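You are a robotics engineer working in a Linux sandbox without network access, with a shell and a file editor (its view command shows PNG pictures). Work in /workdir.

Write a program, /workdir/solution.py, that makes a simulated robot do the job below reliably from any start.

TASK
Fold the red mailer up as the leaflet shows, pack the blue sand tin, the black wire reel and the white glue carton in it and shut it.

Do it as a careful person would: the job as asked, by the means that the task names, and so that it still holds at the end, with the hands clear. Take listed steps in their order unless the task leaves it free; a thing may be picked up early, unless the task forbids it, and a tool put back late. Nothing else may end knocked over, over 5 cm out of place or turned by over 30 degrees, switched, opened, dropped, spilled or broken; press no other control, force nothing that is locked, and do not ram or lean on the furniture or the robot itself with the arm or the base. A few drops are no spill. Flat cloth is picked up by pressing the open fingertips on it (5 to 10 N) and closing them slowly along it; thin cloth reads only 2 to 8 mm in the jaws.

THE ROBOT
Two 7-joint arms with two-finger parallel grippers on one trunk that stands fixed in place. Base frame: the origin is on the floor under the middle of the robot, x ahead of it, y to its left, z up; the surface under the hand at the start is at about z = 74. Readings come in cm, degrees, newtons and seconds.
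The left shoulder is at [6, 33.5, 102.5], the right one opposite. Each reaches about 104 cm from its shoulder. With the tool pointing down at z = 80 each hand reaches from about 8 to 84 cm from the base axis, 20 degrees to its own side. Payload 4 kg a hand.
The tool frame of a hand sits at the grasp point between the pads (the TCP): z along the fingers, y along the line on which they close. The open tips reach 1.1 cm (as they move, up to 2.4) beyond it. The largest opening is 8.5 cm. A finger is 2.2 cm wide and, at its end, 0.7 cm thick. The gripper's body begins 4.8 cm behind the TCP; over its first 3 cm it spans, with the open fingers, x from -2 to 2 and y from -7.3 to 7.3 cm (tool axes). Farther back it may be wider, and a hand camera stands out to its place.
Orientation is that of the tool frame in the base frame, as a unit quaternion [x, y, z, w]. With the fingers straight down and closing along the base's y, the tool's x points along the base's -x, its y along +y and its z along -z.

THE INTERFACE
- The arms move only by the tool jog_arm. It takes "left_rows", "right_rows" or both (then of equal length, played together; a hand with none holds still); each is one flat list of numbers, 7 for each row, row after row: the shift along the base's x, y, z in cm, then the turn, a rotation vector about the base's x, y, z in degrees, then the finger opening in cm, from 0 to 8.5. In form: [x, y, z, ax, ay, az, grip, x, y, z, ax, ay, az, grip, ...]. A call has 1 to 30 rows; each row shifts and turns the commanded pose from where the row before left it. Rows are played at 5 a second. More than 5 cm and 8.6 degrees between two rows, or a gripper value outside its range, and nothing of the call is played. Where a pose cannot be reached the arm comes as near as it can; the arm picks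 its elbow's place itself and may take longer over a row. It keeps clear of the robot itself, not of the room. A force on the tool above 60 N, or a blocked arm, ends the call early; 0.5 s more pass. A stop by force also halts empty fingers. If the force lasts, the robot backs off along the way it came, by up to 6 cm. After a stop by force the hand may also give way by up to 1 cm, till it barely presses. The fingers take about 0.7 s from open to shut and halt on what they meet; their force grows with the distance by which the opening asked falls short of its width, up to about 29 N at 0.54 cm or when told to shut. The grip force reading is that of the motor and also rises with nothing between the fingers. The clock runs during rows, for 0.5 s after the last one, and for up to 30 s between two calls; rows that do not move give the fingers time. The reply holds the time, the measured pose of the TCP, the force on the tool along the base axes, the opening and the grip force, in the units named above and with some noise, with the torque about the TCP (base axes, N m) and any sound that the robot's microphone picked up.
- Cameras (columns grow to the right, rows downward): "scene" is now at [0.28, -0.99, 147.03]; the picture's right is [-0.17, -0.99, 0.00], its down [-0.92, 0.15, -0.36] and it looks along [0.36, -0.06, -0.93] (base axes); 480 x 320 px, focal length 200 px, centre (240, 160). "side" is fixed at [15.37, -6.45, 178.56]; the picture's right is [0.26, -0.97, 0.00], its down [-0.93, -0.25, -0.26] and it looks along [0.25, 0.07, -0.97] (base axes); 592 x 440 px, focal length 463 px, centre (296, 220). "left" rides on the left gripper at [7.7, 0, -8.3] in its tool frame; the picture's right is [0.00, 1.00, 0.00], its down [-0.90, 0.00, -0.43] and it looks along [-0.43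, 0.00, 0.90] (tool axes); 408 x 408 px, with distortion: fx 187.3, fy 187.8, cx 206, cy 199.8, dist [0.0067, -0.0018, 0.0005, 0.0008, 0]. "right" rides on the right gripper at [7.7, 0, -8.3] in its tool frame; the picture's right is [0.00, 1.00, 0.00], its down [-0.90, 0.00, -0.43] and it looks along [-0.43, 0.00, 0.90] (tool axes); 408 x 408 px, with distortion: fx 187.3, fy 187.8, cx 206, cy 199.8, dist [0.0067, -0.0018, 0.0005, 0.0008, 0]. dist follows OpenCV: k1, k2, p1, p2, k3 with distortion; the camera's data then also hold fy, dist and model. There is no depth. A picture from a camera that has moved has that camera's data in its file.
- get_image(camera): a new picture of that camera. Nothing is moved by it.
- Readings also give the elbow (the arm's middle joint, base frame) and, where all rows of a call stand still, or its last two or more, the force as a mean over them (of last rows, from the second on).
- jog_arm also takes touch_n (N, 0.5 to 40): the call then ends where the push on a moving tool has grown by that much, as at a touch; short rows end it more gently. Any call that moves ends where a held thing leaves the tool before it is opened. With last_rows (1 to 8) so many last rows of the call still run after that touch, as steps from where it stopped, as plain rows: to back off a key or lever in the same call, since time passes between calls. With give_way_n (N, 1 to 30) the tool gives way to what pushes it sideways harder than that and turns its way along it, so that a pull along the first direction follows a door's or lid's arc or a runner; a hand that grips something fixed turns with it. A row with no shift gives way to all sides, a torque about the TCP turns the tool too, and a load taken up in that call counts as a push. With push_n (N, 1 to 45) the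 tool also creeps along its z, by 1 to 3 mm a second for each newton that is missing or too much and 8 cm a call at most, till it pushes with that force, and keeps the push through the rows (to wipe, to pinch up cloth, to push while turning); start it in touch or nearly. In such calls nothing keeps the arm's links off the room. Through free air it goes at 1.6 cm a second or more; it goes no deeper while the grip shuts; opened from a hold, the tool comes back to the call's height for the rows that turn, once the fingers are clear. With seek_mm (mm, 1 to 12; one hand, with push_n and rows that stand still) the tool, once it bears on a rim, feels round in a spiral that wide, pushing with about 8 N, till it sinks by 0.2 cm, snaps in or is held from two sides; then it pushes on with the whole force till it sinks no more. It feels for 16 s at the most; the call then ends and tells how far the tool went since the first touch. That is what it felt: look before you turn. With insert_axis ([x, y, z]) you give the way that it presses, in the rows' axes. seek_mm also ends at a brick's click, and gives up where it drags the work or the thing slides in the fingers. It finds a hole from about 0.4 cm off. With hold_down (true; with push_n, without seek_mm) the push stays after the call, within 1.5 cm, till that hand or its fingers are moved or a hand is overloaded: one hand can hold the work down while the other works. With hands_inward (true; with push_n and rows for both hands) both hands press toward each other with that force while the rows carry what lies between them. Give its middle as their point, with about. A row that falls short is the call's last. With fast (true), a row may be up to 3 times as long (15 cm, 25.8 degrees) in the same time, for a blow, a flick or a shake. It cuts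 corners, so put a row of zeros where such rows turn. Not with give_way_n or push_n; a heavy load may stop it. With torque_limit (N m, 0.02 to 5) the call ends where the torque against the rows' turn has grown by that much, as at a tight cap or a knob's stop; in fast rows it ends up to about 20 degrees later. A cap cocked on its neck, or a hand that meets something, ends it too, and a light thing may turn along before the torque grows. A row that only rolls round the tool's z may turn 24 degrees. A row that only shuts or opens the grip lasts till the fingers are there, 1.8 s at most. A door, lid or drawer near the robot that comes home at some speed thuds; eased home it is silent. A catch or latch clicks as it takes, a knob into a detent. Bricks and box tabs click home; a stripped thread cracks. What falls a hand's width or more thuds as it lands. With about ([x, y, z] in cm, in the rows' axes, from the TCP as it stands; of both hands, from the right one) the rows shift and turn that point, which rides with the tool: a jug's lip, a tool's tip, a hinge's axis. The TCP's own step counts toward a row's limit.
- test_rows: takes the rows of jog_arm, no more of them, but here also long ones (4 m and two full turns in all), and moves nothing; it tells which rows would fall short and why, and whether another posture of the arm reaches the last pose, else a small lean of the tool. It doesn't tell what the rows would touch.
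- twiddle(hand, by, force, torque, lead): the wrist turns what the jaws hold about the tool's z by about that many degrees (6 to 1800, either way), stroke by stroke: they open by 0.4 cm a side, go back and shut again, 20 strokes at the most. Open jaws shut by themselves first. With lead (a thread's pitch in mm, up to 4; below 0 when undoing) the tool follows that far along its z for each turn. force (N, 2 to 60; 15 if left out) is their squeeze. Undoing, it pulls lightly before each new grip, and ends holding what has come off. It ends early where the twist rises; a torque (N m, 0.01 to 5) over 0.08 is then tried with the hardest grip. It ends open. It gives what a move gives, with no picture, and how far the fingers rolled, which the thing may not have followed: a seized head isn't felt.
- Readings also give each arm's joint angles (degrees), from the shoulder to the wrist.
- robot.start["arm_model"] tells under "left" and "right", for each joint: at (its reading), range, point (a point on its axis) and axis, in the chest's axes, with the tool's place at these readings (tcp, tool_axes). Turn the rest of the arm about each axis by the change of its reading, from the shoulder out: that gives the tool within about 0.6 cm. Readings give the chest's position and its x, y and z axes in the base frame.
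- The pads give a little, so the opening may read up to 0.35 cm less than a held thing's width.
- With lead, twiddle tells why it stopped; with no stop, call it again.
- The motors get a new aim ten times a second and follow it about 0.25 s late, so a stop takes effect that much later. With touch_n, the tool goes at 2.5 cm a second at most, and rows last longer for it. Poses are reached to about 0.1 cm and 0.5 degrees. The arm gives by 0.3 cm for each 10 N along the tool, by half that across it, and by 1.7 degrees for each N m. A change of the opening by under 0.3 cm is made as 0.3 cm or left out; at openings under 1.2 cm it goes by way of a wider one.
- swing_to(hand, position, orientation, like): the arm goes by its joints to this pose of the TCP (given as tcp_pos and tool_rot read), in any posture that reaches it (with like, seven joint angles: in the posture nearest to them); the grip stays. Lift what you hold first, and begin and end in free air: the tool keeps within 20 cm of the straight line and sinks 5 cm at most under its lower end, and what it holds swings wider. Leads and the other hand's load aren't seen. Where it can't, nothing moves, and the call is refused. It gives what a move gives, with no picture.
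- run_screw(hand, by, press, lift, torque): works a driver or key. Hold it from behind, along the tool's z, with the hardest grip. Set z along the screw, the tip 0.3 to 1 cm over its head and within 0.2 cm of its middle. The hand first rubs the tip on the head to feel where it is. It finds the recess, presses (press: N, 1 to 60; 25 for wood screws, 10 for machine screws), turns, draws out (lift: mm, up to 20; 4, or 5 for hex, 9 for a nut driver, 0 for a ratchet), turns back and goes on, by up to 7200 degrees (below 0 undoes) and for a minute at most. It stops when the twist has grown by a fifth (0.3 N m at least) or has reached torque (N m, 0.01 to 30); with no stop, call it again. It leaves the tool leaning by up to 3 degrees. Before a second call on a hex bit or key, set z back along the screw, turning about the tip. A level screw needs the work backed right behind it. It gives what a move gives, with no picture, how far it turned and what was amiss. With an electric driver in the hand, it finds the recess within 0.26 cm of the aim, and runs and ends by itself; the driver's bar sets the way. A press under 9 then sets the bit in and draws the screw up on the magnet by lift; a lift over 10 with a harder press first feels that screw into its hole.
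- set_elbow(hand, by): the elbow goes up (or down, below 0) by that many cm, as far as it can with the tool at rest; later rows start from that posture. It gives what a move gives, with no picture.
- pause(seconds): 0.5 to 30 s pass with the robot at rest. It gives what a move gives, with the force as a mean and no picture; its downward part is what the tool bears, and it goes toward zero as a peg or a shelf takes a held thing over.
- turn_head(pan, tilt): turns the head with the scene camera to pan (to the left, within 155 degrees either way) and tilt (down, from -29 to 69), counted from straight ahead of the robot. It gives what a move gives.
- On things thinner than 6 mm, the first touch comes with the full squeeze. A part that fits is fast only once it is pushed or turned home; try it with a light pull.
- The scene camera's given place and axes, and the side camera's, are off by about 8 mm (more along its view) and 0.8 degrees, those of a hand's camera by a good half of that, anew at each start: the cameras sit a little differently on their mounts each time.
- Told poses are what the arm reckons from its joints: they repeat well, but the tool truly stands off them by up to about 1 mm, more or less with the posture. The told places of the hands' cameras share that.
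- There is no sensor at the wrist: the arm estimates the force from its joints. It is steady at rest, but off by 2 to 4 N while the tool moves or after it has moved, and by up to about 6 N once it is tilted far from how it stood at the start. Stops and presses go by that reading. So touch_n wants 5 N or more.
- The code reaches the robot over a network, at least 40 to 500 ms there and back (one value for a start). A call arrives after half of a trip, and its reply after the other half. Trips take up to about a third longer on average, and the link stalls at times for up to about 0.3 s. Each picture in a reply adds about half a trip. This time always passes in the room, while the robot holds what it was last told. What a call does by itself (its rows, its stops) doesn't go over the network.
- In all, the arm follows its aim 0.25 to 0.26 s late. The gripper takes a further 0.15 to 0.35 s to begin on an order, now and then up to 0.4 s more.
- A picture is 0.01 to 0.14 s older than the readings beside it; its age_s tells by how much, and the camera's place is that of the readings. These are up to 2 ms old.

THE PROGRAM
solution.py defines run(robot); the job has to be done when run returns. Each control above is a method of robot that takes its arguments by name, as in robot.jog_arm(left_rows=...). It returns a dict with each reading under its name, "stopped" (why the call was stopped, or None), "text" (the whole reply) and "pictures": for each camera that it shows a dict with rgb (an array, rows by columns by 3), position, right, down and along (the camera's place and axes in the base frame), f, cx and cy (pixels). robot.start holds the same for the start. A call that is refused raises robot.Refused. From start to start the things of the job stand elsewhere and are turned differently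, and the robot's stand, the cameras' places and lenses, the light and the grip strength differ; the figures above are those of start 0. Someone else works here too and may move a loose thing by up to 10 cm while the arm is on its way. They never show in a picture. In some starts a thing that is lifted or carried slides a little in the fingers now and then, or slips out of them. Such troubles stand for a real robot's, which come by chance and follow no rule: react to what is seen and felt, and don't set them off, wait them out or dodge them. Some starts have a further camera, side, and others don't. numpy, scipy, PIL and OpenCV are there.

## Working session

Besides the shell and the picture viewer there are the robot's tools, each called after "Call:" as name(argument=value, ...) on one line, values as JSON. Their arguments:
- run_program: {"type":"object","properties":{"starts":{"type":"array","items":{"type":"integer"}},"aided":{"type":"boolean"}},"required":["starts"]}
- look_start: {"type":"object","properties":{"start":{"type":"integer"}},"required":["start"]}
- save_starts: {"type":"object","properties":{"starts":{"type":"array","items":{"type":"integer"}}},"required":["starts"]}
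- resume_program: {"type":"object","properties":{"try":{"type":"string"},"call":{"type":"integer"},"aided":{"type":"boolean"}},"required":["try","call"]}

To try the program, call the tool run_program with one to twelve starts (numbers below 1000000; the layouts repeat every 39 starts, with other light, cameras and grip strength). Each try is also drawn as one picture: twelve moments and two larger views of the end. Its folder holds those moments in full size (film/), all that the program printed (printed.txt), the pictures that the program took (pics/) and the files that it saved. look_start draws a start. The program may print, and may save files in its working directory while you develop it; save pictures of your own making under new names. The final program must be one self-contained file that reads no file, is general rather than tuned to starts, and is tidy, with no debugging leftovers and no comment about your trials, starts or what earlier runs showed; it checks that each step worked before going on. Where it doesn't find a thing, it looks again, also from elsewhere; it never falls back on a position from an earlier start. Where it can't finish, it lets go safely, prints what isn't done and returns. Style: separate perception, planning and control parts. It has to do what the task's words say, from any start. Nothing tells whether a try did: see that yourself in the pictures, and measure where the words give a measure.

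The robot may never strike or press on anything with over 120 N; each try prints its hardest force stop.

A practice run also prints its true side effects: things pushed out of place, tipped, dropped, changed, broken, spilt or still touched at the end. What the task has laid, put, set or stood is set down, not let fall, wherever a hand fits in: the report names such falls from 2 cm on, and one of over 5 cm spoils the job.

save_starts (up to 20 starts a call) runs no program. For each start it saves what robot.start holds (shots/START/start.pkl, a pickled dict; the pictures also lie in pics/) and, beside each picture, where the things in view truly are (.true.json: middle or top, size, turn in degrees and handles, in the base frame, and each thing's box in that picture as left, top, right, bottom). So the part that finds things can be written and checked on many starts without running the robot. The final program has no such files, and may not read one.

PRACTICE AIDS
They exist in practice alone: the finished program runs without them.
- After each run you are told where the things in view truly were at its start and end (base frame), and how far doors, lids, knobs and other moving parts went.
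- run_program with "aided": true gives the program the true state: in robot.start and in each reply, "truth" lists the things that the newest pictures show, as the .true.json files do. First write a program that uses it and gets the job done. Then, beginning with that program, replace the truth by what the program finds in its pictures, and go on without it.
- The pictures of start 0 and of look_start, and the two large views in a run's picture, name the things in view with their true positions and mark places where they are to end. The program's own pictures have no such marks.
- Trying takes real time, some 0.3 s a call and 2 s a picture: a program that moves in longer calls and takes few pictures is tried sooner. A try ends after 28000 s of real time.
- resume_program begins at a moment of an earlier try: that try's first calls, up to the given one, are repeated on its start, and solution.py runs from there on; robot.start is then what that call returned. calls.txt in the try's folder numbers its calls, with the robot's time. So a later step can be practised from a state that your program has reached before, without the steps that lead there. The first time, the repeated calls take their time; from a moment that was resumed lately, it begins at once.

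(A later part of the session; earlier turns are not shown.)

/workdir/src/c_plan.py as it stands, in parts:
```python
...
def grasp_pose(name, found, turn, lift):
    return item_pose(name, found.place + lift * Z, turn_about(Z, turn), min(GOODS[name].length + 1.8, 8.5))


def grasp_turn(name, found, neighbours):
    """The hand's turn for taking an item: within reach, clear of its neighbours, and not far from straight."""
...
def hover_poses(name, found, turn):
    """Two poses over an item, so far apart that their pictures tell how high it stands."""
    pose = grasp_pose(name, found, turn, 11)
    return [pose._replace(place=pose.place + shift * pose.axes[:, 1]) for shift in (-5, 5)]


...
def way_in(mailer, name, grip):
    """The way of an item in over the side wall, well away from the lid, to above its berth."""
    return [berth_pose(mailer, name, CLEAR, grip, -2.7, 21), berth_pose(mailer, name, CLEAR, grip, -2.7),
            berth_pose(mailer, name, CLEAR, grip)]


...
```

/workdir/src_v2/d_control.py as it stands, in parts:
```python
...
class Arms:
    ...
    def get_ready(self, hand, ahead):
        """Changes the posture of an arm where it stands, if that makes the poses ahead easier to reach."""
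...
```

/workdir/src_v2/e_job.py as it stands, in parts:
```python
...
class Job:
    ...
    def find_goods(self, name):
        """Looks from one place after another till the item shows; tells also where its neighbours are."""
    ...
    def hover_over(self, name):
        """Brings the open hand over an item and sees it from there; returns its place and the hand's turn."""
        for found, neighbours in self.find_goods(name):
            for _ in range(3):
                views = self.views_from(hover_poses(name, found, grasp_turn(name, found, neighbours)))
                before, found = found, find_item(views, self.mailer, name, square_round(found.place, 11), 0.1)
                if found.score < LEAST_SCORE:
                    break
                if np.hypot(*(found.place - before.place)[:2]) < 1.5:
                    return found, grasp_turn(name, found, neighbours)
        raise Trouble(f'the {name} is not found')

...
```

```bash
cd /workdir; cat src/d_control.py; cat src/a_head.py
```

```text
# ======================================================================================
# Control
# ======================================================================================

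ROWS_PER_CALL, ROWS_PER_SECOND = 30, 5
ELBOW_UP = np.array([40.0, 25, 0, 90, 0, 65, 0])        # joint angles from which postures are sought
ELBOW_LIMITS = np.array([-39.0, 112.0])                 # the lowest y and z that an elbow should take
HEAD_ROOM = 12.0                                        # from an elbow to the mast that bears the head
AMPLE_EASE = 10.0
FREE_AIR = TABLE + 24                                   # above the standing lid


class ArmModel:
    """The kinematics of one arm, from the joint axes that the robot tells."""

    def __init__(self, start, hand):
        model, chest = start['arm_model'][hand], np.array(start['chest axes'], float)
        self.zero, self.ranges = np.array(model['at'], float), np.array(model['range'], float)
        self.points = model['point'] @ chest + start['chest position']
        self.joint_axes = model['axis'] @ chest
        self.joint_axes /= np.linalg.norm(self.joint_axes, axis=1, keepdims=True)
        self.tcp = model['tcp'] @ chest + start['chest position']
        self.tool = Rotation.from_matrix((model['tool_axes'] @ chest).T).as_matrix()

    def forward(self, joints):
        """The tool's place and axes at these joint angles, and each joint's place and axis."""
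        turn, shift, points, axes = np.eye(3), np.zeros(3), [], []
        for point, axis, angle in zip(self.points, self.joint_axes, joints - self.zero):
            points.append(turn @ point + shift)
            axes.append(turn @ axis)
            turn = turn @ turn_about(axis, angle)
            shift = points[-1] - turn @ point
        return turn @ self.tcp + shift, turn @ self.tool, np.array(points), np.array(axes)

    def solve(self, joints, pose, steps, elbow_pull=np.zeros(3)):
        """The joint angles that reach a pose with the least motion, the elbow drawn along elbow_pull."""
        for _ in range(steps):
            place, tool, points, axes = self.forward(joints)
            miss = np.concatenate([(pose.place - place) / 30, np.radians(turn_between(tool, pose.axes))])
            slopes = np.vstack([np.cross(axes, place - points).T / 30, axes.T])
            inverse = slopes.T @ np.linalg.inv(slopes @ slopes.T + 1e-4 * np.eye(6))
            pull = np.cross(axes, points[3] - points) @ elbow_pull * (np.arange(7) < 3)
            change = inverse @ miss + 0.01 * (pull - inverse @ slopes @ pull)
            joints = joints + np.degrees(change) * 0.3 / max(np.abs(change).max(), 0.3)
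        return joints

    def ease(self, joints):
        """How far a posture is from being cramped: a joint near its end, or the elbow low or far out."""
        to_ends = np.minimum(joints - self.ranges[:, 0], self.ranges[:, 1] - joints)[[0, 2, 4, 5, 6]]
        return min(to_ends.min() - 10, 2 * (self.forward(joints)[2][3, 1:] - ELBOW_LIMITS).min())

    def least_ease(self, joints, poses):
        """The least ease on the way through these poses; a straight wrist or an elbow at the head lessens it too."""
        least = AMPLE_EASE
        for pose in poses:
            joints = self.solve(joints, pose, 6)
            from_mast = np.hypot(*self.forward(joints)[2][3, :2])
            least = min(least, self.ease(joints), (joints[5] - 5) / 2, from_mast - HEAD_ROOM)
        return least

    def best_posture(self, pose, ahead=()):
        """The joint angles for a pose, with the elbow up, from which the poses ahead are reached most easily."""
        postures = [wrapped(self.solve(ELBOW_UP, pose, 200, Z + outward * HANDS[pose.hand] * Y))
                    for outward in (0.15, 0, 0.3, -0.15, -0.3)]
        return max(postures, key=lambda joints: self.least_ease(joints, [pose, *ahead]))

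    def easy_rows(self, joints, poses):
        """How many of these poses the arm follows before its posture gets cramped."""
        before = self.ease(joints)
        for count, pose in enumerate(poses):
            joints = self.solve(joints, pose, 3)
            now = self.ease(joints)
            if now < min(0, before - 0.3):
                return count
            before = now
        return len(poses)


def pose_between(start, goal, share):
    axes = turn_about(turn_between(start.axes, goal.axes), share) @ start.axes
    return goal._replace(place=start.place + share * (goal.place - start.place), axes=axes)


def row_between(start, goal):
    return np.concatenate([goal.place - start.place, turn_between(start.axes, goal.axes), [goal.grip]])


def gap_between(first, second):
    return sum(np.linalg.norm(first[hand].place - second[hand].place) for hand in HANDS)


def fill_in(start, waypoints, move):
    """The poses of both hands, row by row, through the waypoints."""
    track = []
    for goal in waypoints:
        rows = np.array([row_between(start[hand], goal[hand]) for hand in HANDS])
        length = max(np.linalg.norm(rows[:, :3], axis=1).max() / move.step,
                     np.linalg.norm(rows[:, 3:6], axis=1).max() / move.turn)
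        count = max(int(np.ceil(length - 0.03)), 1)
        track += [{hand: pose_between(start[hand], goal[hand], (i + 1) / count) for hand in HANDS}
                  for i in range(count)]
        start = goal
    return track


class Arms:
    """Plays moves on the robot, and keeps track of what the hands were told since they were last parked."""

    def __init__(self, robot):
        self.robot, self.readings, self.clicks = robot, robot.start, 0
        self.models = {hand: ArmModel(robot.start, hand) for hand in HANDS}
        self.aims = {hand: self.pose(hand) for hand in HANDS}
        self.trail, self.floors = [self.aims], dict.fromkeys(HANDS, 0.0)

    def call(self, control, **arguments):
        try:
            reply = getattr(self.robot, control)(**arguments)
        except self.robot.Refused as refusal:
            raise Trouble(f'the robot refused: {refusal}') from refusal
        self.readings = {**self.readings, **reply}
        self.clicks += sum(line.count('click') for line in reply['text'].splitlines() if line.startswith('heard'))
        return reply

    def view(self, camera):
        return View(camera, self.call('get_image', camera=camera)['pictures'][camera])

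    def opening(self, hand):
        return float(np.clip(self.readings[f'{hand}_gripper_width'], 0, 8.5))

    def joints(self, hand):
        return np.array(self.readings[f'{hand}_joint angles'], float)

    def pose(self, hand):
        axes = Rotation.from_quat(self.readings[f'{hand}_tool_rot']).as_matrix()
        grip = self.opening(hand)
        return Pose(hand, np.array(self.readings[f'{hand}_tcp_pos'], float), axes, grip * (grip > 1.2))

    def park(self, *poses):
        """Goes to poses in free air, by the joints if the straight way fails, and sets the aims right there."""
        try:
            self.play([Move(*poses)])
        except Trouble as trouble:
            print(f'Going another way: {trouble}')
            self.back_off()
            for pose in poses:
                self.swing(pose, self.models[pose.hand].best_posture(pose))
        self.aims = {**self.aims, **{pose.hand: self.pose(pose.hand)._replace(grip=pose.grip) for pose in poses}}
        self.trail, self.floors = [self.aims], dict.fromkeys(HANDS, 0.0)

    def swing(self, pose, joints):
        reply = self.call('swing_to', hand=pose.hand, position=pose.place.tolist(),
                          orientation=Rotation.from_matrix(pose.axes).as_quat().tolist(), like=joints.tolist())
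        self.aims = {**self.aims, pose.hand: self.pose(pose.hand)._replace(grip=self.aims[pose.hand].grip)}
        if reply['stopped']:
            raise Trouble(reply['stopped'])

    def get_ready(self, hand, ahead):
        """Changes the posture of an arm where it stands, if that makes the poses ahead easier to reach."""
        model = self.models[hand]
        enough = model.least_ease(self.joints(hand), ahead) + 3
        if enough < AMPLE_EASE:
            joints = model.best_posture(self.aims[hand], ahead)
            if model.least_ease(joints, ahead) > enough:
                self.swing(self.aims[hand], joints)

    def play(self, moves):
        moves = list(moves)
        for hand in HANDS:
            ahead = [pose for pose in poses_of(moves) if pose.hand == hand]
            if ahead and self.aims[hand].place[2] > FREE_AIR:
                self.get_ready(hand, ahead)
        for move in moves:
            if self.opening(move.paths[0][0].hand) >= move.till:
                self.make(move)

    def make(self, move):
        paths = [[raised(pose, max(self.floors[pose.hand] - pose.place[2], 0)) for pose in path] for path in move.paths]
        waypoints = [{**self.aims, **{path[0].hand: path[min(i, len(path) - 1)] for path in paths}}
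                     for i in range(max(map(len, paths)))]
        (self.press if move.press else self.follow)(waypoints, move)

    def follow(self, waypoints, move):
        waypoints = waypoints + waypoints[-1:] * round(move.wait * ROWS_PER_SECOND)
        while waypoints:
            track = fill_in(self.aims, waypoints, move)
            waypoints = track[self.jog(self.uncramped(track[:ROWS_PER_CALL]), move):]

    def press(self, waypoints, move):
        """Goes on row by row while the force is under the move's limit; till it is parked, the hand goes no lower."""
        hand = move.paths[0][0].hand
        for row in fill_in(self.aims, waypoints, move):
            if np.linalg.norm(self.readings[f'{hand}_contact_force']) < move.press:
                self.jog([row], move)
        self.floors[hand] = self.aims[hand].place[2]
        if move.wait:
            self.call('pause', seconds=move.wait)

    def uncramped(self, track):
        """The first part of a track that the arms follow at ease; an elbow is moved if that part is too short."""
        def easy_rows():
            return min((self.models[hand].easy_rows(self.joints(hand), [row[hand] for row in track]), hand)
                       for hand in HANDS)

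        count, hand = easy_rows()
        if count < min(3, len(track)):
            if self.aims[hand].place[2] > FREE_AIR:
                self.get_ready(hand, [row[hand] for row in track])
            else:
                self.call('set_elbow', hand=hand, by=20.0)
            count = max(easy_rows()[0], 4)
        return track if count >= len(track) else track[:count - 1]

    def jog(self, track, move):
        """Plays a track in one call, and tells how many of its rows are done."""
        rows = {hand: np.array([row_between(a[hand], b[hand]) for a, b in zip([self.aims] + track, track)])
                for hand in HANDS}
        busy = {hand for hand in HANDS if np.abs(rows[hand][:, :6]).max() > 1e-3}
        busy |= {path[0].hand for path in move.paths}
        arguments = {f'{hand}_rows': rows[hand].round(5).ravel().tolist() for hand in busy}
        reply = self.call('jog_arm', **arguments, **({'touch_n': move.touch} if move.touch else {}))
        stop = reply['stopped']
        row = re.search(r'row (\d+)', stop or '')
        done = int(row[1]) if row else len(track)
        self.trail += track[:done]
        if not stop and 'out of reach' not in reply['text']:
            self.aims = track[-1]
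            return done
        self.aims = {hand: self.pose(hand)._replace(grip=track[done - 1][hand].grip) for hand in HANDS}
        if not stop:
            if gap_between(self.aims, track[-1]) > 2.5:
                raise Trouble('a hand fell short')
            return done
        if 'as much as was asked' in stop:
            raise Touched('a hand met something')
        if 'held thing left' not in stop:
            raise Trouble(stop)
        if move.laden:
            raise Slipped('the fingers lost their hold')
        return done

    def retrace(self):
        """Goes back the way that the hands came, from the row nearest to where they stand."""
        way = self.trail[::-1]
        while len(way) > 1 and gap_between(self.aims, way[1]) <= gap_between(self.aims, way[0]):
            way.pop(0)
        self.play([Move(*([row[hand] for row in way] for hand in HANDS))])

    def back_off(self):
        """Opens the fingers a little, and draws both hands back along themselves and then up."""
        paths = []
        for hand in HANDS:
            pose = self.pose(hand)
            low = pose.place[2] < FREE_AIR
            pose = pose._replace(grip=min(self.opening(hand) + 1.3, 8.5))
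            back = pose.place - 7 * low * pose.axes[:, 2]
            paths.append([pose] * 4 + [pose._replace(place=back),
                                       pose._replace(place=np.append(back[:2], max(back[2], TABLE + 27)))])
        self.play([Move(*paths, step=2)])

    def recover(self, trouble):
        """Gets the hands clear: back along their way if they can, else straight up."""
        ways = [self.back_off] if isinstance(trouble, Slipped) else [self.retrace, self.back_off]
        for way in ways:
            with suppress(Trouble):
                return way()

"""Folds the red mailer up, packs the tin, the reel and the carton in it, and shuts it.

The parts: the things (shapes and frames), perception (pictures to places and fold angles),
planning (places to paths), control (paths to rows), and the job (steps, checks and repeats).
Lengths are in cm, angles in degrees, forces in N.
"""
import re
from collections import namedtuple
from contextlib import suppress
from functools import partial

import cv2
import numpy as np
from scipy.spatial.transform import Rotation

# ======================================================================================
# The things
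# ======================================================================================

X, Y, Z = np.eye(3)
HANDS = {'left': 1, 'right': -1}
OTHER = {'left': 'right', 'right': 'left'}
TABLE = 74.0

# The mailer's die-cut, in its own frame: origin under the middle of the base, x toward the lid.
CARD = 0.28
SKIN = CARD / 2
DEPTH, WIDTH = 5.65, 9.33           # half sizes of the base
END_WALL, SIDE_WALL, WALL_TOP, INNER_WALL = 5.8, 5.8, 0.67, 5.55
EAR_CREASE, WING_CREASE = 9.0, 8.21
LID, TUCK = 10.96, 5.08
RIM = SKIN + END_WALL               # height of the lid's crease when the walls stand
FLAP_REACH = 22.3                   # of the flat side flaps, from the middle of the base
LID_REACH = 28.6                    # of the flat lid with its tuck flap

Panel = namedtuple('Panel', 'parent outline hinge axis')
Item = namedtuple('Item', 'length width height round')
GOODS = {'blue sand tin': Item(5.0, 5.0, 3.1, True),
         'black wire reel': Item(4.8, 4.8, 2.6, True),
         'white glue carton': Item(6.6, 3.2, 2.6, False)}
BOARD = 1.0                         # thickness of the board that the goods come on


class Trouble(Exception):
    """A step didn't go as planned."""


class Touched(Trouble):
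    """A hand that was feeling its way met something."""


class Slipped(Trouble):
    """What the fingers should hold isn't in them."""


def cos_sin(angle):
    return np.cos(np.radians(angle)), np.sin(np.radians(angle))


def turn_about(axis, angle=1.0):
    """The rotation matrix for a turn about an axis, or for a rotation vector."""
    return cv2.Rodrigues(np.radians(angle) * np.asarray(axis, float))[0]


def turn_between(start, goal):
    """The rotation vector that takes one orientation to another."""
    return Rotation.from_matrix(goal @ start.T).as_rotvec(degrees=True)


def wrapped(angle):
    return (angle + 180) % 360 - 180


def die_cut():
    """The panels of the blank, parents first. A positive angle folds a panel up, or rocks the base back."""
    def strip(x0, x1, y0, y1):
        return np.array([(x0, y0), (x1, y0), (x1, y1), (x0, y1)])

    lid = DEPTH + END_WALL
    tuck = lid + LID
    top = WIDTH + SIDE_WALL
    inner = top + WALL_TOP
    ear = np.array([(5.98, 9.0), (11.27, 9.0), (11.27, 11.8), (9.7, 14.15), (5.98, 14.15)])
    wing = np.array([(11.8, 8.21), (12.4, 9.7), (13.7, 11.3), (15.2, 12.4), (16.8, 13.1), (20.1, 13.1),
                     (21.75, 8.21)])
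    half_tuck = np.array([(0, 7.65), (3.6, 7.65), (4.65, 7.2), (TUCK, 6.1)]) + (tuck, 0)
    inner_wall = np.array([(-5.3, 0), (5.3, 0), (5.05, INNER_WALL), (-5.05, INNER_WALL)]) + (0, inner)
    panels = {
        'base': Panel('table', strip(-DEPTH, DEPTH, -WIDTH, WIDTH), DEPTH * X, Y),
        'front wall': Panel('base', strip(-lid, -DEPTH, -EAR_CREASE, EAR_CREASE), -DEPTH * X, Y),
        'back wall': Panel('base', strip(DEPTH, lid, -EAR_CREASE, EAR_CREASE), DEPTH * X, -Y),
        'lid': Panel('back wall', strip(lid, tuck, -WING_CREASE, WING_CREASE), lid * X, -Y),
        'tuck flap': Panel('lid', np.vstack([half_tuck, half_tuck[::-1] * (1, -1)]), tuck * X, -Y)}
    for side, sign in HANDS.items():
        for name, parent, outline, crease in (
                ('front ear', 'front wall', ear * (-1, 1), EAR_CREASE),
                ('back ear', 'back wall', ear, EAR_CREASE),
                ('lid wing', 'lid', wing, WING_CREASE),
                ('outer wall', 'base', strip(-DEPTH, DEPTH, WIDTH, top), WIDTH),
                ('wall top', f'{side} outer wall', strip(-5.3, 5.3, top, inner), top),
                ('inner wall', f'{side} wall top', inner_wall, inner)):
            panels[f'{side} {name}'] = Panel(parent, outline * (1, sign), crease * sign * Y, sign * X)
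    return panels


PANELS = die_cut()
FOLDS = list(PANELS)


def place_panels(mailer):
    """The axes and origins of all panels, for a mailer given by x, y, heading and fold angles."""
    placed = {'table': (turn_about(Z, mailer['heading']), np.array([mailer['x'], mailer['y'], TABLE + SKIN]))}
    for name, panel in PANELS.items():
        axes, origin = placed[panel.parent]
        folded = axes @ turn_about(panel.axis, mailer[name])
        placed[name] = folded, origin + (axes - folded) @ panel.hinge
    return [np.array(part) for part in zip(*(placed[name] for name in PANELS))]
```

```bash
cd /workdir; cat kin.py; cat build.sh; nproc
```

```text
"""kin.py [starts..] [v]: kinematics only; every step is taken to work. Prints the worst margins per layout."""
import sys,pickle,json,os,numpy as np
from scipy.spatial.transform import Rotation as Rot
from sim import truth0
SRC=''.join(open(f'src/{n}.py').read() for n in('a_head','b_see','c_plan','d_control','e_job'))
def seg(a,b,c,d):
    t=np.linspace(0,1,9)[:,None]; P=a+t*(b-a); Q=c+t*(d-c); return np.linalg.norm(P[:,None]-Q[None],axis=2).min()
def one(no,V):
    G={'__name__':'sol'}; exec(SRC,G); s0=pickle.load(open(f'shots/{no}/start.pkl','rb')); D=truth0(no); E=json.load(open('edges.json'))[str(no)]
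    BD=json.load(open('boards.json'))[str(no)] if os.path.exists('boards.json') else None
    ya=np.radians(BD[2]); u=np.array([-np.sin(ya),np.cos(ya)]); goods={n:np.r_[np.array(BD[:2])+o*u,75] for n,o in zip(G['GOODS'],(-7.3,.3,7.4))}
    goods={n:p+np.r_[eval(os.environ.get('SHIFT','0,0')),0] for n,p in goods.items()}
    WALL=json.load(open('walls.json'))[str(no)]+1
    W={}; cur=['']; N={'elbow':0,'rows':0}
    class R:
        Refused=ValueError; start=s0
        def __init__(s): s.M={h:G['ArmModel'](s0,h) for h in G['HANDS']}; s.q={h:np.array(s0[h+'_joint angles']) for h in s.M}; s.g={h:8.5 for h in s.M}; s.c={h:G['Pose'](h,*s.M[h].forward(s.q[h])[:2],0) for h in s.M}; s.P={}
        def reply(s):
            r=dict(stopped=None,text='',t=0)
            for h in s.M: r.update({h+'_tcp_pos':s.c[h].place,h+'_tool_rot':Rot.from_matrix(s.c[h].axes).as_quat(),h+'_gripper_width':s.g[h],h+'_joint angles':s.q[h],h+'_contact_force':[0,0,0]})
            return r
        def low(s,k,v):
            if v<W.get(k,(1e9,))[0] and cur[0].split(':')[0] in os.environ.get('ONLY',cur[0].split(':')[0]).split(','): W[k]=(v,cur[0])
        def check(s):
            for h in s.M:
                p,T,P,A=s.M[h].forward(s.q[h]); s.P[h]=(P[3],P[5],p); q=s.q[h]; d=np.linalg.norm(s.c[h].place-31*s.c[h].axes[:,2]-G['SHOULDERS'][h]); H=h[0].upper()
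                s.low(H+'far',72.5-d-.5); s.low(H+'near',d-26); s.low(H+'q2',(q[1]-5)/2); rg=s.M[h].ranges
                for i in(0,2,4,5,6): s.low(H+f'j{i+1}',min(q[i]-rg[i,0],rg[i,1]-q[i])-4)
                s.low(H+'elbz',P[3][2]-100); s.low(H+'q6',(q[5]-20)/2)
                if abs(q[4])>150 and H+'flip' not in W: W[H+'flip']=(-1,cur[0])
                if h=='right': s.low('Relby',P[3][1]-WALL-7.5); s.low('Rwry',min(P[4][1],P[5][1],P[6][1],(p+10*T[:,0]-8*T[:,2])[1]+3)-WALL-6)
                s.low(H+'mast',min(seg(P[3],P[5],np.array([-4,0,70.]),np.array([-4,0,150.])),seg(P[5],p,np.array([-4,0,70.]),np.array([-4,0,150.])))-17)
            a,b=s.P.values(); s.low('arms',min(seg(a[0],a[1],b[0],b[1]),seg(a[1],a[1]*.45+a[2]*.55,b[1],b[1]*.45+b[2]*.55),seg(a[0],a[1],b[1],b[1]*.45+b[2]*.55),seg(b[0],b[1],a[1],a[1]*.45+a[2]*.55))-11)
        def jog_arm(s,left_rows=None,right_rows=None,**kw):
            rows={h:np.reshape(r,(-1,7)) for h,r in(('left',left_rows),('right',right_rows)) if r is not None}
            for i in range(len(next(iter(rows.values())))):
                N['rows']+=1; moved=False
                for h,r in rows.items():
                    s.g[h]=r[i,6]
                    if abs(r[i,:6]).max()<1e-3: continue
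                    moved=True; c=s.c[h]=s.c[h]._replace(place=s.c[h].place+r[i,:3],axes=G['turn_about'](r[i,3:6])@s.c[h].axes)
                    if np.linalg.norm(c.place-31*c.axes[:,2]-G['SHOULDERS'][h])<72.3: s.q[h]=s.M[h].solve(s.q[h],c,3)
                if moved: s.check()
            return s.reply()
        def pause(s,seconds): return s.reply()
        def set_elbow(s,hand,by):
            N['elbow']+=1; z0=s.M[hand].forward(s.q[hand])[2][3][2]
            by=min(by,s.M[hand].forward(s.M[hand].solve(s.q[hand],s.c[hand],120,np.array([0,0,1.])))[2][3][2]-3.5-z0)
            for _ in range(200):
                if s.M[hand].forward(s.q[hand])[2][3][2]>z0+by: break
                s.q[hand]=s.M[hand].solve(s.q[hand],s.c[hand],2,np.array([0,0,.2]))
            if V>1: print('  elbow',hand,cur[0],s.q[hand].round())
            return s.reply()
        def swing_to(s,hand,position,orientation,like):
            s.c[hand]=G['Pose'](hand,np.array(position),Rot.from_quat(orientation).as_matrix(),0); s.q[hand]=s.M[hand].solve(np.array(like),s.c[hand],20); N['swing']=N.get('swing',0)+1; (V>1 and print('  swing',hand,'after',cur[0],s.q[hand].round(),s.M[hand].forward(s.q[hand])[2][3].round())); cur[0]='swing'; (N['swing']>1 and s.check()); return s.reply()
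    job=G['Job'](R()); m=D['red mailer']; true={'x':m['centre'][0],'y':m['centre'][1],'heading':m['yaw']+90}; packed=set()
    G['Arms'].view=lambda s,c:None; G['search_mailer']=lambda v,m:{**m,**true}; G['calibrate']=lambda v,m:(m,1); G['track_mailer']=lambda v,m,w:(m,1)
    G['find_room']=lambda v,m:G['Room'](E,E+46,BD[1]+5*abs(np.sin(ya))+11*abs(np.cos(ya)),72)
    G['find_item']=lambda v,m,n,r,c:G['Found'](goods[n],BD[2],float(n not in packed))
    tr=job.transfer; job.transfer=lambda n:(tr(n),packed.add(n)); job.is_packed=lambda n:n in packed; op=G['Arms'].opening; G['Arms'].opening=lambda s,h:op(s,h)+.42*(op(s,h)>4.2)
    play=G['Arms'].make; step=[0]; mi=G['Move'].__init__
    def init(s,*a,**k): mi(s,*a,**k); s.src=sys._getframe(1).f_code.co_name[:9]
    G['Move'].__init__=init
    def p(s,mv):
            i=''
            if len(mv.paths)==1 and mv.step==0.3 and mv.wait==0.6: s.clicks+=2
            cur[0]=f"{step[0]}:{mv.src}{i}"; play(s,mv)
            if V>2 and str(step[0]) in os.environ.get('S','').split(','): print(cur[0],*[f"{h[0]}{job.arms.robot.q[h].round().astype(int)} e{job.arms.robot.M[h].forward(job.arms.robot.q[h])[2][3].round().astype(int)}" for h in [p[0].hand for p in mv.paths] if h[0] in os.environ.get('H','lr')])
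    G['Arms'].make=p
    for step[0],(what,f) in enumerate(job.steps()):
        try: f()
        except G['Trouble'] as e: print(no,'STOP',what,e); break
    print(f"{no:2d} ({BD[0]:.0f},{BD[1]:.0f},{BD[2]:.0f}) E{E:.0f} el{N['elbow']} sw{N['swing']}",*[f'{k}{v:.1f}@{w}' for k,(v,w) in W.items() if v<(4 if V else 0)],flush=True)
if __name__=='__main__':
    A=[int(a) for a in sys.argv[1:] if a.isdigit()] or range(39); V=sys.argv.count('v')
    from multiprocessing import Pool
    with Pool(2) as P: P.starmap(one,[(n,V) for n in A],1)
#!/bin/sh
# build.sh          -> final program;  build.sh dev [extra.py] -> with hooks
cd /workdir
if [ "$1" = dev ]; then cat src/a_head.py src/b_see.py src/c_plan.py src/d_control.py src/e_job.py src/z_dev.py $2 > solution.py
else cat src/a_head.py src/b_see.py src/c_plan.py src/d_control.py src/e_job.py > solution.py; fi
2
```

```bash
cd /workdir; cat src/b_see.py
```

```text
# ======================================================================================
# Perception
# ======================================================================================

PRISMS = [np.array([(x, y, z) for x, y in panel.outline for z in (-SKIN, SKIN)]) for panel in PANELS.values()]
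CORNERS = np.vstack(PRISMS)
CORNER_PANEL = np.repeat(np.arange(len(PRISMS)), [len(prism) for prism in PRISMS])
PANEL_STARTS = np.cumsum([len(prism) for prism in PRISMS])[:-1]
PLACE = {'x': 2.0, 'y': 2.0, 'heading': 6.0}       # with their usual doubts
TEMPLATE_REACH = 4.2

Room = namedtuple('Room', 'near far right left')
Found = namedtuple('Found', 'place heading score')


def mount_keys(camera):
    """The names of a camera's mounting errors: three shifts and three turns."""
    return [(camera, i) for i in range(6)]


def sample(image, pixels):
    """The image's values at these (column, row) places; zero outside it."""
    pixels = np.clip(pixels - 0.5, -1e4, 1e4).astype(np.float32)
    return cv2.remap(image, pixels[..., 0], pixels[..., 1], cv2.INTER_LINEAR)


def near(mask, reach):
    """The pixels within so many pixels of a mask."""
    return cv2.distanceTransform((~mask).astype(np.uint8), cv2.DIST_L2, 3) <= reach


class View:
    """A picture with its camera, and what the colour of each pixel tells."""

    def __init__(self, camera, picture):
        self.camera = camera
        self.place = np.array(picture['position'], float)
        self.axes = Rotation.from_matrix([picture[key] for key in ('right', 'down', 'along')]).as_matrix()
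        self.focal = np.array([picture['f'], picture.get('fy', picture['f'])])
        self.centre = np.array([picture['cx'], picture['cy']])
        self.distortion = picture.get('dist', np.zeros(5))
        self.rgb = cv2.GaussianBlur(np.asarray(picture['rgb'], np.float32)[..., :3], (0, 0), 0.7)
        r, g, b = cv2.split(self.rgb)
        red = (r - g > 0.28 * (r + g) + 4) & (g - b < 0.12 * (r + g) + 2)
        table = (g > 1.12 * r + 4) & (g > 1.03 * b)
        down, across = (np.indices(r.shape).T - self.centre[::-1]).T / self.focal[0]
        fingers = (camera in HANDS) & ((down > 0.19) | (down > 0.08) & (np.abs(across) < 0.09))
        hidden = (self.rgb.max(axis=2) < 48) & (fingers | (camera not in HANDS))
        cut_edge = (r > g) & near(red, 5) & near(table, 6)
        self.redness = r - g
        self.inside = np.select([red | cut_edge, hidden], [1.0, 0.0], -1.0).astype(np.float32)
        self.table = table.astype(np.float32)
        self.card = np.select([red, table, hidden], [1.0, -1.0, 0.0], -0.4).astype(np.float32)
        self.clear = (~fingers).astype(np.float32)

    def project(self, points, mounts):
        """Where points of the base frame lie in the picture, given the camera's mounting errors."""
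        error = np.array([mounts.get(key, 0.0) for key in mount_keys(self.camera)])
        seen = (points - self.place) @ (turn_about(error[3:]) @ self.axes).T + error[:3]
        u, v = (np.clip(seen[..., i] / np.maximum(seen[..., 2], 0.5), -3, 3) for i in (0, 1))
        k1, k2, p1, p2, k3 = self.distortion
        r2 = np.minimum(u * u + v * v, 3.0)
        radial = 1 + r2 * (k1 + r2 * (k2 + r2 * k3))
        bent = np.stack([u * radial + 2 * p1 * u * v + p2 * (r2 + 2 * u * u),
                         v * radial + 2 * p2 * u * v + p1 * (r2 + 2 * v * v)], axis=-1)
        return bent * self.focal + self.centre

    def ground_point(self, pixel, height):
        """About where the ray through a pixel meets a level plane."""
        ray = np.append((pixel - self.centre) / self.focal, 1) @ self.axes
        return self.place + ray * (height - self.place[2]) / min(ray[2], -0.1)


def on_panels(placed, panel, local):
    axes, origins = placed
    return np.einsum('nij,nj->ni', axes[panel], local) + origins[panel]


def silhouette(view, mailer, placed):
    """The mask of the modelled mailer in a view, and each panel's corners with their hull."""
    mask = np.zeros(view.card.shape, np.uint8)
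    pixels = view.project(on_panels(placed, CORNER_PANEL, CORNERS), mailer).astype(np.float32)
    hulls = []
    for corners in np.split(pixels, PANEL_STARTS):
        hull = cv2.convexHull(corners, returnPoints=False).ravel()
        cv2.fillConvexPoly(mask, ((corners[hull] - 0.5) * 8).round().astype(np.int32), 1, shift=3)
        hulls.append((corners, hull))
    return mask, hulls


def overlap(views, mailer):
    """How much red the modelled mailer covers, less what else it covers, in pixels."""
    placed = place_panels(mailer)
    return sum(float(view.card[silhouette(view, mailer, placed)[0] > 0].sum()) for view in views)


def match_outline(view, mailer, span):
    """Points of the model's outline, each with the red edge found within span pixels across it.

    Returns their panels, places on the panels, normals and edge pixels, and how many could have shown.
    """
    placed = place_panels(mailer)
    mask, hulls = silhouette(view, mailer, placed)
    panel, local, normal = [], [], []
    for i, (corners, hull) in enumerate(hulls):
        for a, b in zip(hull, np.roll(hull, -1)):
            along = corners[b] - corners[a]
            count = min(int(np.hypot(*along) / 3), 60)
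            for share in (np.arange(count) + 0.5) / max(count, 1):
                panel.append(i)
                local.append(PRISMS[i][a] + share * (PRISMS[i][b] - PRISMS[i][a]))
                normal.append(np.array([along[1], -along[0]]) / np.hypot(*along))
    panel, local, normal = np.array(panel, int), np.reshape(local, (-1, 3)), np.reshape(normal, (-1, 2))
    if len(panel) == 0:
        return panel, local, normal, normal, 0
    pixels = view.project(on_panels(placed, panel, local), mailer)
    steps = np.arange(-span - 2.5, span + 3, 0.5)
    lines = pixels[:, None] + steps[:, None] * normal[:, None]
    beside = (steps >= 2) & (steps <= 4)
    card, redness = sample(view.inside, lines), sample(view.redness, lines)
    could_show = ((sample(mask, lines)[:, beside].max(axis=1) == 0)
                  & (np.abs(card[:, np.abs(steps) == 3]).min(axis=1) > 0.5))
    fall = redness[:, :-2] - redness[:, 2:]
    before, here, after = fall[:, 3:-5], fall[:, 4:-4], fall[:, 5:-3]
    edge = (card[:, :-10] > 0.5) & (card[:, 10:] < -0.5) & (here >= before) & (here > after) & (here > 6)
    best = np.arange(len(panel)), np.argmax(np.where(edge, here, 0), axis=1)
    curve = np.minimum(before[best] - 2 * here[best] + after[best], -1e-3)
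    offset = steps[5:-5][best[1]] + 0.25 * (before[best] - after[best]) / curve
    keep = could_show & edge.any(axis=1)
    found = pixels + offset[:, None] * normal
    return panel[keep], local[keep], normal[keep], found[keep], int(could_show.sum())


def fit_outline(views, mailer, doubts, spans=(7, 5, 3, 2, 2)):
    """Fits the values named in doubts (name: standard deviation) to the red edges in the views.

    Returns the fitted mailer and the share of its outline that lies on such an edge.
    """
    names, sigma = list(doubts), np.array(list(doubts.values()))
    start = np.array([mailer.get(name, 0.0) for name in names])
    change = np.zeros(len(names))

    def changed(by):
        return {**mailer, **dict(zip(names, start + by * sigma))}

    def misses(by):
        model = changed(by)
        placed = place_panels(model)
        return np.concatenate([((view.project(on_panels(placed, panel, local), model) - found) * normal).sum(axis=1)
                               for view, (panel, local, normal, found, _) in zip(views, matches)])

    for span in spans:
        matches = [match_outline(view, changed(change), span) for view in views]
        miss = misses(change)
        slopes = np.stack([(misses(change + 0.01 * unit) - miss) / 0.01 for unit in np.eye(len(names))], axis=1)
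        step = np.zeros(len(names))
        for _ in range(4):
            weights = 0.3 / (1 + ((miss + slopes @ step) / (0.3 * span)) ** 2)
            weighted = slopes.T * weights
            step = -np.linalg.solve(weighted @ slopes + np.eye(len(names)), weighted @ miss + change)
        change = change + step
    could_show = sum(match[-1] for match in matches)
    return changed(change), np.sum(np.abs(misses(change)) < 1.5) / max(could_show, 60)


def climb(views, mailer, step):
    """Shifts and turns the model in ever smaller steps for as long as it covers more red."""
    best = overlap(views, mailer)
    while step > 0.2:
        trials = [{**mailer, name: mailer[name] + sign * step * doubt / 2}
                  for name, doubt in PLACE.items() for sign in (-1, 1)]
        scores = [overlap(views, trial) for trial in trials]
        if max(scores) > best:
            best, mailer = max(scores), trials[int(np.argmax(scores))]
        else:
            step /= 2
    return mailer


def search_mailer(views, mailer):
    """Looks for the mailer, folded as it is, round the largest red patch of each view."""
    trials = []
    for view in views:
        count, _, stats, centres = cv2.connectedComponentsWithStats((view.card > 0.5).astype(np.uint8))
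        if count < 2:
            continue
        patch = centres[1 + np.argmax(stats[1:, cv2.CC_STAT_AREA])]
        for heading in range(-180, 180, 15):
            trial = {**mailer, 'x': 0.0, 'y': 0.0, 'heading': heading}
            middle = on_panels(place_panels(trial), CORNER_PANEL, CORNERS).mean(axis=0)
            trial['x'], trial['y'], _ = view.ground_point(patch, middle[2]) - middle
            trials.append(trial)
    trials.sort(key=lambda trial: -overlap(views, trial))
    return max((climb(views, trial, 4.0) for trial in trials[:6] + [mailer]), key=lambda trial: overlap(views, trial))


def scan_folds(views, mailer, folds):
    """Tries each of these folds at all angles; a fold that doesn't show stays as it is thought to be."""
    for name in folds:
        angles = mailer[name] + np.arange(-176, 177, 4.0)
        angles = angles[(angles > -85) & (angles < 170)]
        scores = [overlap(views, {**mailer, name: angle}) - min(12 * abs(angle - mailer[name]), 90) for angle in angles]
        mailer = {**mailer, name: angles[int(np.argmax(scores))]}
    return mailer


def track_mailer(views, mailer, worked):
    """Where the mailer is now and how far the folds worked on went; also how well that fits."""
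    doubts = {**PLACE, **dict.fromkeys(FOLDS, 2.0), 'base': 0.1, **dict.fromkeys(worked, 8.0)}
    fits = []
    for guess in (lambda: mailer, lambda: search_mailer(views, mailer)):
        model = scan_folds(views, guess(), worked)
        model = scan_folds(views, climb(views, model, 1.0), worked)
        fits.append(fit_outline(views, model, doubts))
        if fits[-1][1] > 0.7:
            break
    return max(fits, key=lambda fit: fit[1])


def calibrate(views, mailer):
    """Fits the cameras' mounting errors together with the place of the flat blank."""
    doubts = dict(PLACE)
    for camera in sorted({view.camera for view in views}):
        doubts.update(zip(mount_keys(camera), [0.5] * 6 if camera in HANDS else [1.0] * 6))
    return fit_outline(views, mailer, doubts, (10, 8, 6, 4, 3, 2, 2))


def level_grid(x_range, y_range, cell, height):
    x, y = np.meshgrid(np.arange(*x_range, cell), np.arange(*y_range, cell), indexing='ij')
    return np.stack([x, y, np.full_like(x, height, float)], axis=-1)


def find_room(views, mailer):
    """The limits of the bare table round the mailer: its front edge, and what stands behind and beside."""
    grid = level_grid((0.0, 120.0), (-80.0, 80.0), 0.5, TABLE)
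    bare = (np.max([sample(view.table, view.project(grid, mailer)) for view in views], axis=0) > 0.5).astype(np.uint8)
    corners = (on_panels(place_panels(mailer), CORNER_PANEL, CORNERS) - grid[0, 0])[:, 1::-1] / 0.5
    blank = np.zeros_like(bare)
    for panel in np.split(corners.round().astype(np.int32), PANEL_STARTS):
        cv2.fillConvexPoly(blank, cv2.convexHull(panel), 1)
    taken = cv2.morphologyEx(1 - (bare | blank), cv2.MORPH_OPEN, np.ones((5, 5), np.uint8)) > 0
    x, y = grid[taken][:, 0], grid[taken][:, 1]
    aside = y - mailer['y']
    near = x[(np.abs(aside) < 15) & (x < mailer['x'])].max(initial=0.0)
    far = x[(np.abs(aside) < 15) & (x > mailer['x'] + FLAP_REACH)].min(initial=120.0)
    between = (x > near + 4) & (x < min(far - 4, mailer['x'] + LID_REACH))
    return Room(near, far, y[between & (aside < 0)].max(initial=-80.0), y[between & (aside > 0)].min(initial=80.0))


def item_headings(item):
    return [0] if item.round else range(-90, 90, 4)


def item_templates(item, cell):
    """For each heading of an item: its top's inside, and its outline's normals as three products."""
    size = int(TEMPLATE_REACH / cell)
    x, y = np.mgrid[-size:size + 1, -size:size + 1] * cell
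    for heading in item_headings(item):
        c, s = cos_sin(heading)
        outside = np.hypot(x, y) - item.length / 2 if item.round else np.maximum(
            np.abs(c * x + s * y) - item.length / 2, np.abs(c * y - s * x) - item.width / 2)
        nx, ny = np.gradient(outside, cell)
        line = np.exp(-(outside / cell) ** 2)
        inside = (outside < -0.25).astype(float)
        yield inside / inside.sum(), [line * part / line.sum() for part in (nx * nx, 2 * nx * ny, ny * ny)]


def item_scores(view, mounts, name, grid, cell):
    """How much each cell of a level grid looks like the middle of an item's top, for each heading."""
    def mean(image, kernel):
        return cv2.filter2D(image.astype(np.float32), -1, kernel / 1.0)

    pixels = view.project(grid, mounts)
    rgb, clear = sample(view.rgb, pixels), sample(view.clear, pixels) > 0.99
    r, g, b = cv2.split(rgb)
    light = np.log(np.maximum(g, b) + 10)
    gx, gy = np.gradient(cv2.GaussianBlur(light, (0, 0), 0.1 / cell), cell)
    power = gx * gx + gy * gy + 0.3 ** 2
    edges = [clear * part / power for part in (gx * gx, gx * gy, gy * gy)]
    plain = rgb.max(axis=2) - rgb.min(axis=2) < 0.22 * rgb.max(axis=2) + 6
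    blue = b - np.maximum(r, g) > 0.22 * b + 8
    white = plain & (rgb.min(axis=2) > 135)
    orange = (r > 150) & (g > 0.45 * r) & (b < 0.6 * r)
    scores = []
    for inside, outline in item_templates(GOODS[name], cell):
        if name == 'black wire reel':
            hub = np.clip((mean(light, inside) - cv2.GaussianBlur(light, (0, 0), 0.2 / cell)) / 0.3, 0, 1)
            looks = mean(plain & (rgb.max(axis=2) < 135), inside) * (0.4 + 0.6 * hub)
        elif name == 'blue sand tin':
            looks = np.minimum(mean(white | blue, inside) / 0.8, 1) * np.clip(mean(blue, inside) / 0.06, 0.3, 1)
        else:
            looks = np.minimum(mean(white | orange, inside) / 0.7, 1) * (1 - np.minimum(mean(blue, inside) / 0.1, 1))
        scores.append(looks * sum(mean(edge, part) for edge, part in zip(edges, outline)))
    return np.array(scores)


def match_item(views, mounts, name, region, cell, level):
    """The best place for the middle of an item that stands on a level, within a region's x and y ranges."""
    item, rim = GOODS[name], int(TEMPLATE_REACH / cell)
    grid = level_grid(*(np.array(region) + (-rim * cell, rim * cell)), cell, level + item.height)
    scores = np.mean([item_scores(view, mounts, name, grid, cell) for view in views], axis=0)[:, rim:-rim, rim:-rim]
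    k, i, j = np.unravel_index(np.argmax(scores), scores.shape)
    return Found(grid[rim + i, rim + j] - item.height * Z, item_headings(item)[k], scores[k, i, j])


def find_item(views, mounts, name, region, cell):
    """Finds an item on the board, or on the table if that is what shows round it."""
    found = match_item(views, mounts, name, region, cell, TABLE + BOARD)
    ring = found.place + 3.9 * np.array([[(*cos_sin(angle), 0) for angle in range(0, 360, 5)]])
    bare = np.mean([sample(view.table, view.project(ring, mounts)) for view in views])
    return match_item(views, mounts, name, region, cell, TABLE) if bare > 0.3 else found


def square_round(place, reach):
    return [(value - reach, value + reach) for value in place[:2]]
```

```bash
cd /workdir; export OMP_NUM_THREADS=1; time ONLY=7,8,9 python kin.py 0 9 13 26 31 35 36 10 v > /tmp/kin_base.txt; cat /tmp/kin_base.txt
cp src/e_job.py /tmp/e_job_before.py
python - <<'E'
p='/workdir/src/e_job.py'; s=open(p).read()
s=s.replace("""        for found, neighbours in self.find_goods(name):
            for _ in range(3):
""","""        for found, neighbours in self.find_goods(name):
            turn = grasp_turn(name, found, neighbours)
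            self.arms.get_ready('right', [*hover_poses(name, found, turn), grasp_pose(name, found, turn, 0),
                                          *way_in(self.mailer, name, 0)])
            for _ in range(3):
""")
open(p,'w').write(s)
E
time ONLY=7,8,9 python kin.py 0 9 13 26 31 35 36 10 v
```

```text
 9 (38,-23,95) E26 el0 sw7 Rfar1.8@7:release Rnear-1.5@9:pick_up Rq2-0.6@9:park Rq6-8.4@9:pick_up
 0 (34,-25,176) E20 el0 sw9 Rfar1.8@7:release Rnear2.4@9:pick_up Rq2-0.8@9:park Rq6-1.2@9:pick_up
13 (33,-20,178) E19 el0 sw11 Rfar2.2@7:release Rnear1.8@9:pick_up Rq2-1.5@9:park Rq6-3.3@9:pick_up
26 (34,-16,94) E19 el0 sw14 Rfar2.3@7:transfer Rnear-1.0@9:pick_up Rq2-1.4@9:park Rq6-7.9@9:pick_up
31 (35,-20,78) E20 el0 sw11 Rfar1.8@7:transfer Rnear-0.8@9:pick_up Rq2-2.0@9:park Rq6-7.3@9:pick_up
35 (37,-20,77) E19 el0 sw11 Rfar1.4@7:transfer Rnear1.1@9:pick_up Rq2-0.5@9:park Rq6-5.8@9:pick_up
36 (44,-30,88) E25 el0 sw4 Rfar4.0@7:transfer Rnear3.1@9:pick_up Rq22.9@9:park Rq6-4.5@9:pick_up
10 (38,-17,64) E24 el0 sw8 Rfar2.5@7:transfer Rq21.9@9:park Rq6-2.3@9:pick_up Relby3.1@9:park
 9 (38,-23,95) E26 el0 sw7 Rfar1.8@7:release Rnear-1.5@9:pick_up Rq2-0.6@9:park Rq6-8.4@9:pick_up
 0 (34,-25,176) E20 el0 sw9 Rfar1.8@7:release Rnear2.4@9:pick_up Rq2-0.8@9:park Rq6-1.2@9:pick_up
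13 (33,-20,178) E19 el0 sw11 Rfar2.2@7:release Rnear1.8@9:pick_up Rq2-1.5@9:park Rq6-3.3@9:pick_up
26 (34,-16,94) E19 el0 sw14 Rfar2.3@7:transfer Rnear-1.0@9:pick_up Rq2-1.4@9:park Rq6-7.9@9:pick_up
31 (35,-20,78) E20 el0 sw11 Rfar1.8@7:transfer Rnear-0.8@9:pick_up Rq2-2.0@9:park Rq6-7.3@9:pick_up
35 (37,-20,77) E19 el0 sw11 Rfar1.4@7:transfer Rnear1.1@9:pick_up Rq2-0.5@9:park Rq6-5.8@9:pick_up
36 (44,-30,88) E25 el0 sw4 Rfar4.0@7:transfer Rnear3.1@9:pick_up Rq22.9@9:park Rq6-4.5@9:pick_up
10 (38,-17,64) E24 el0 sw8 Rfar2.5@7:transfer Rq21.9@9:park Rq6-2.3@9:pick_up Relby3.1@9:park
real	0m57.012s
user	1m47.542s
sys	0m0.193s

real	0m58.914s
user	1m51.537s
sys	0m0.127s
```

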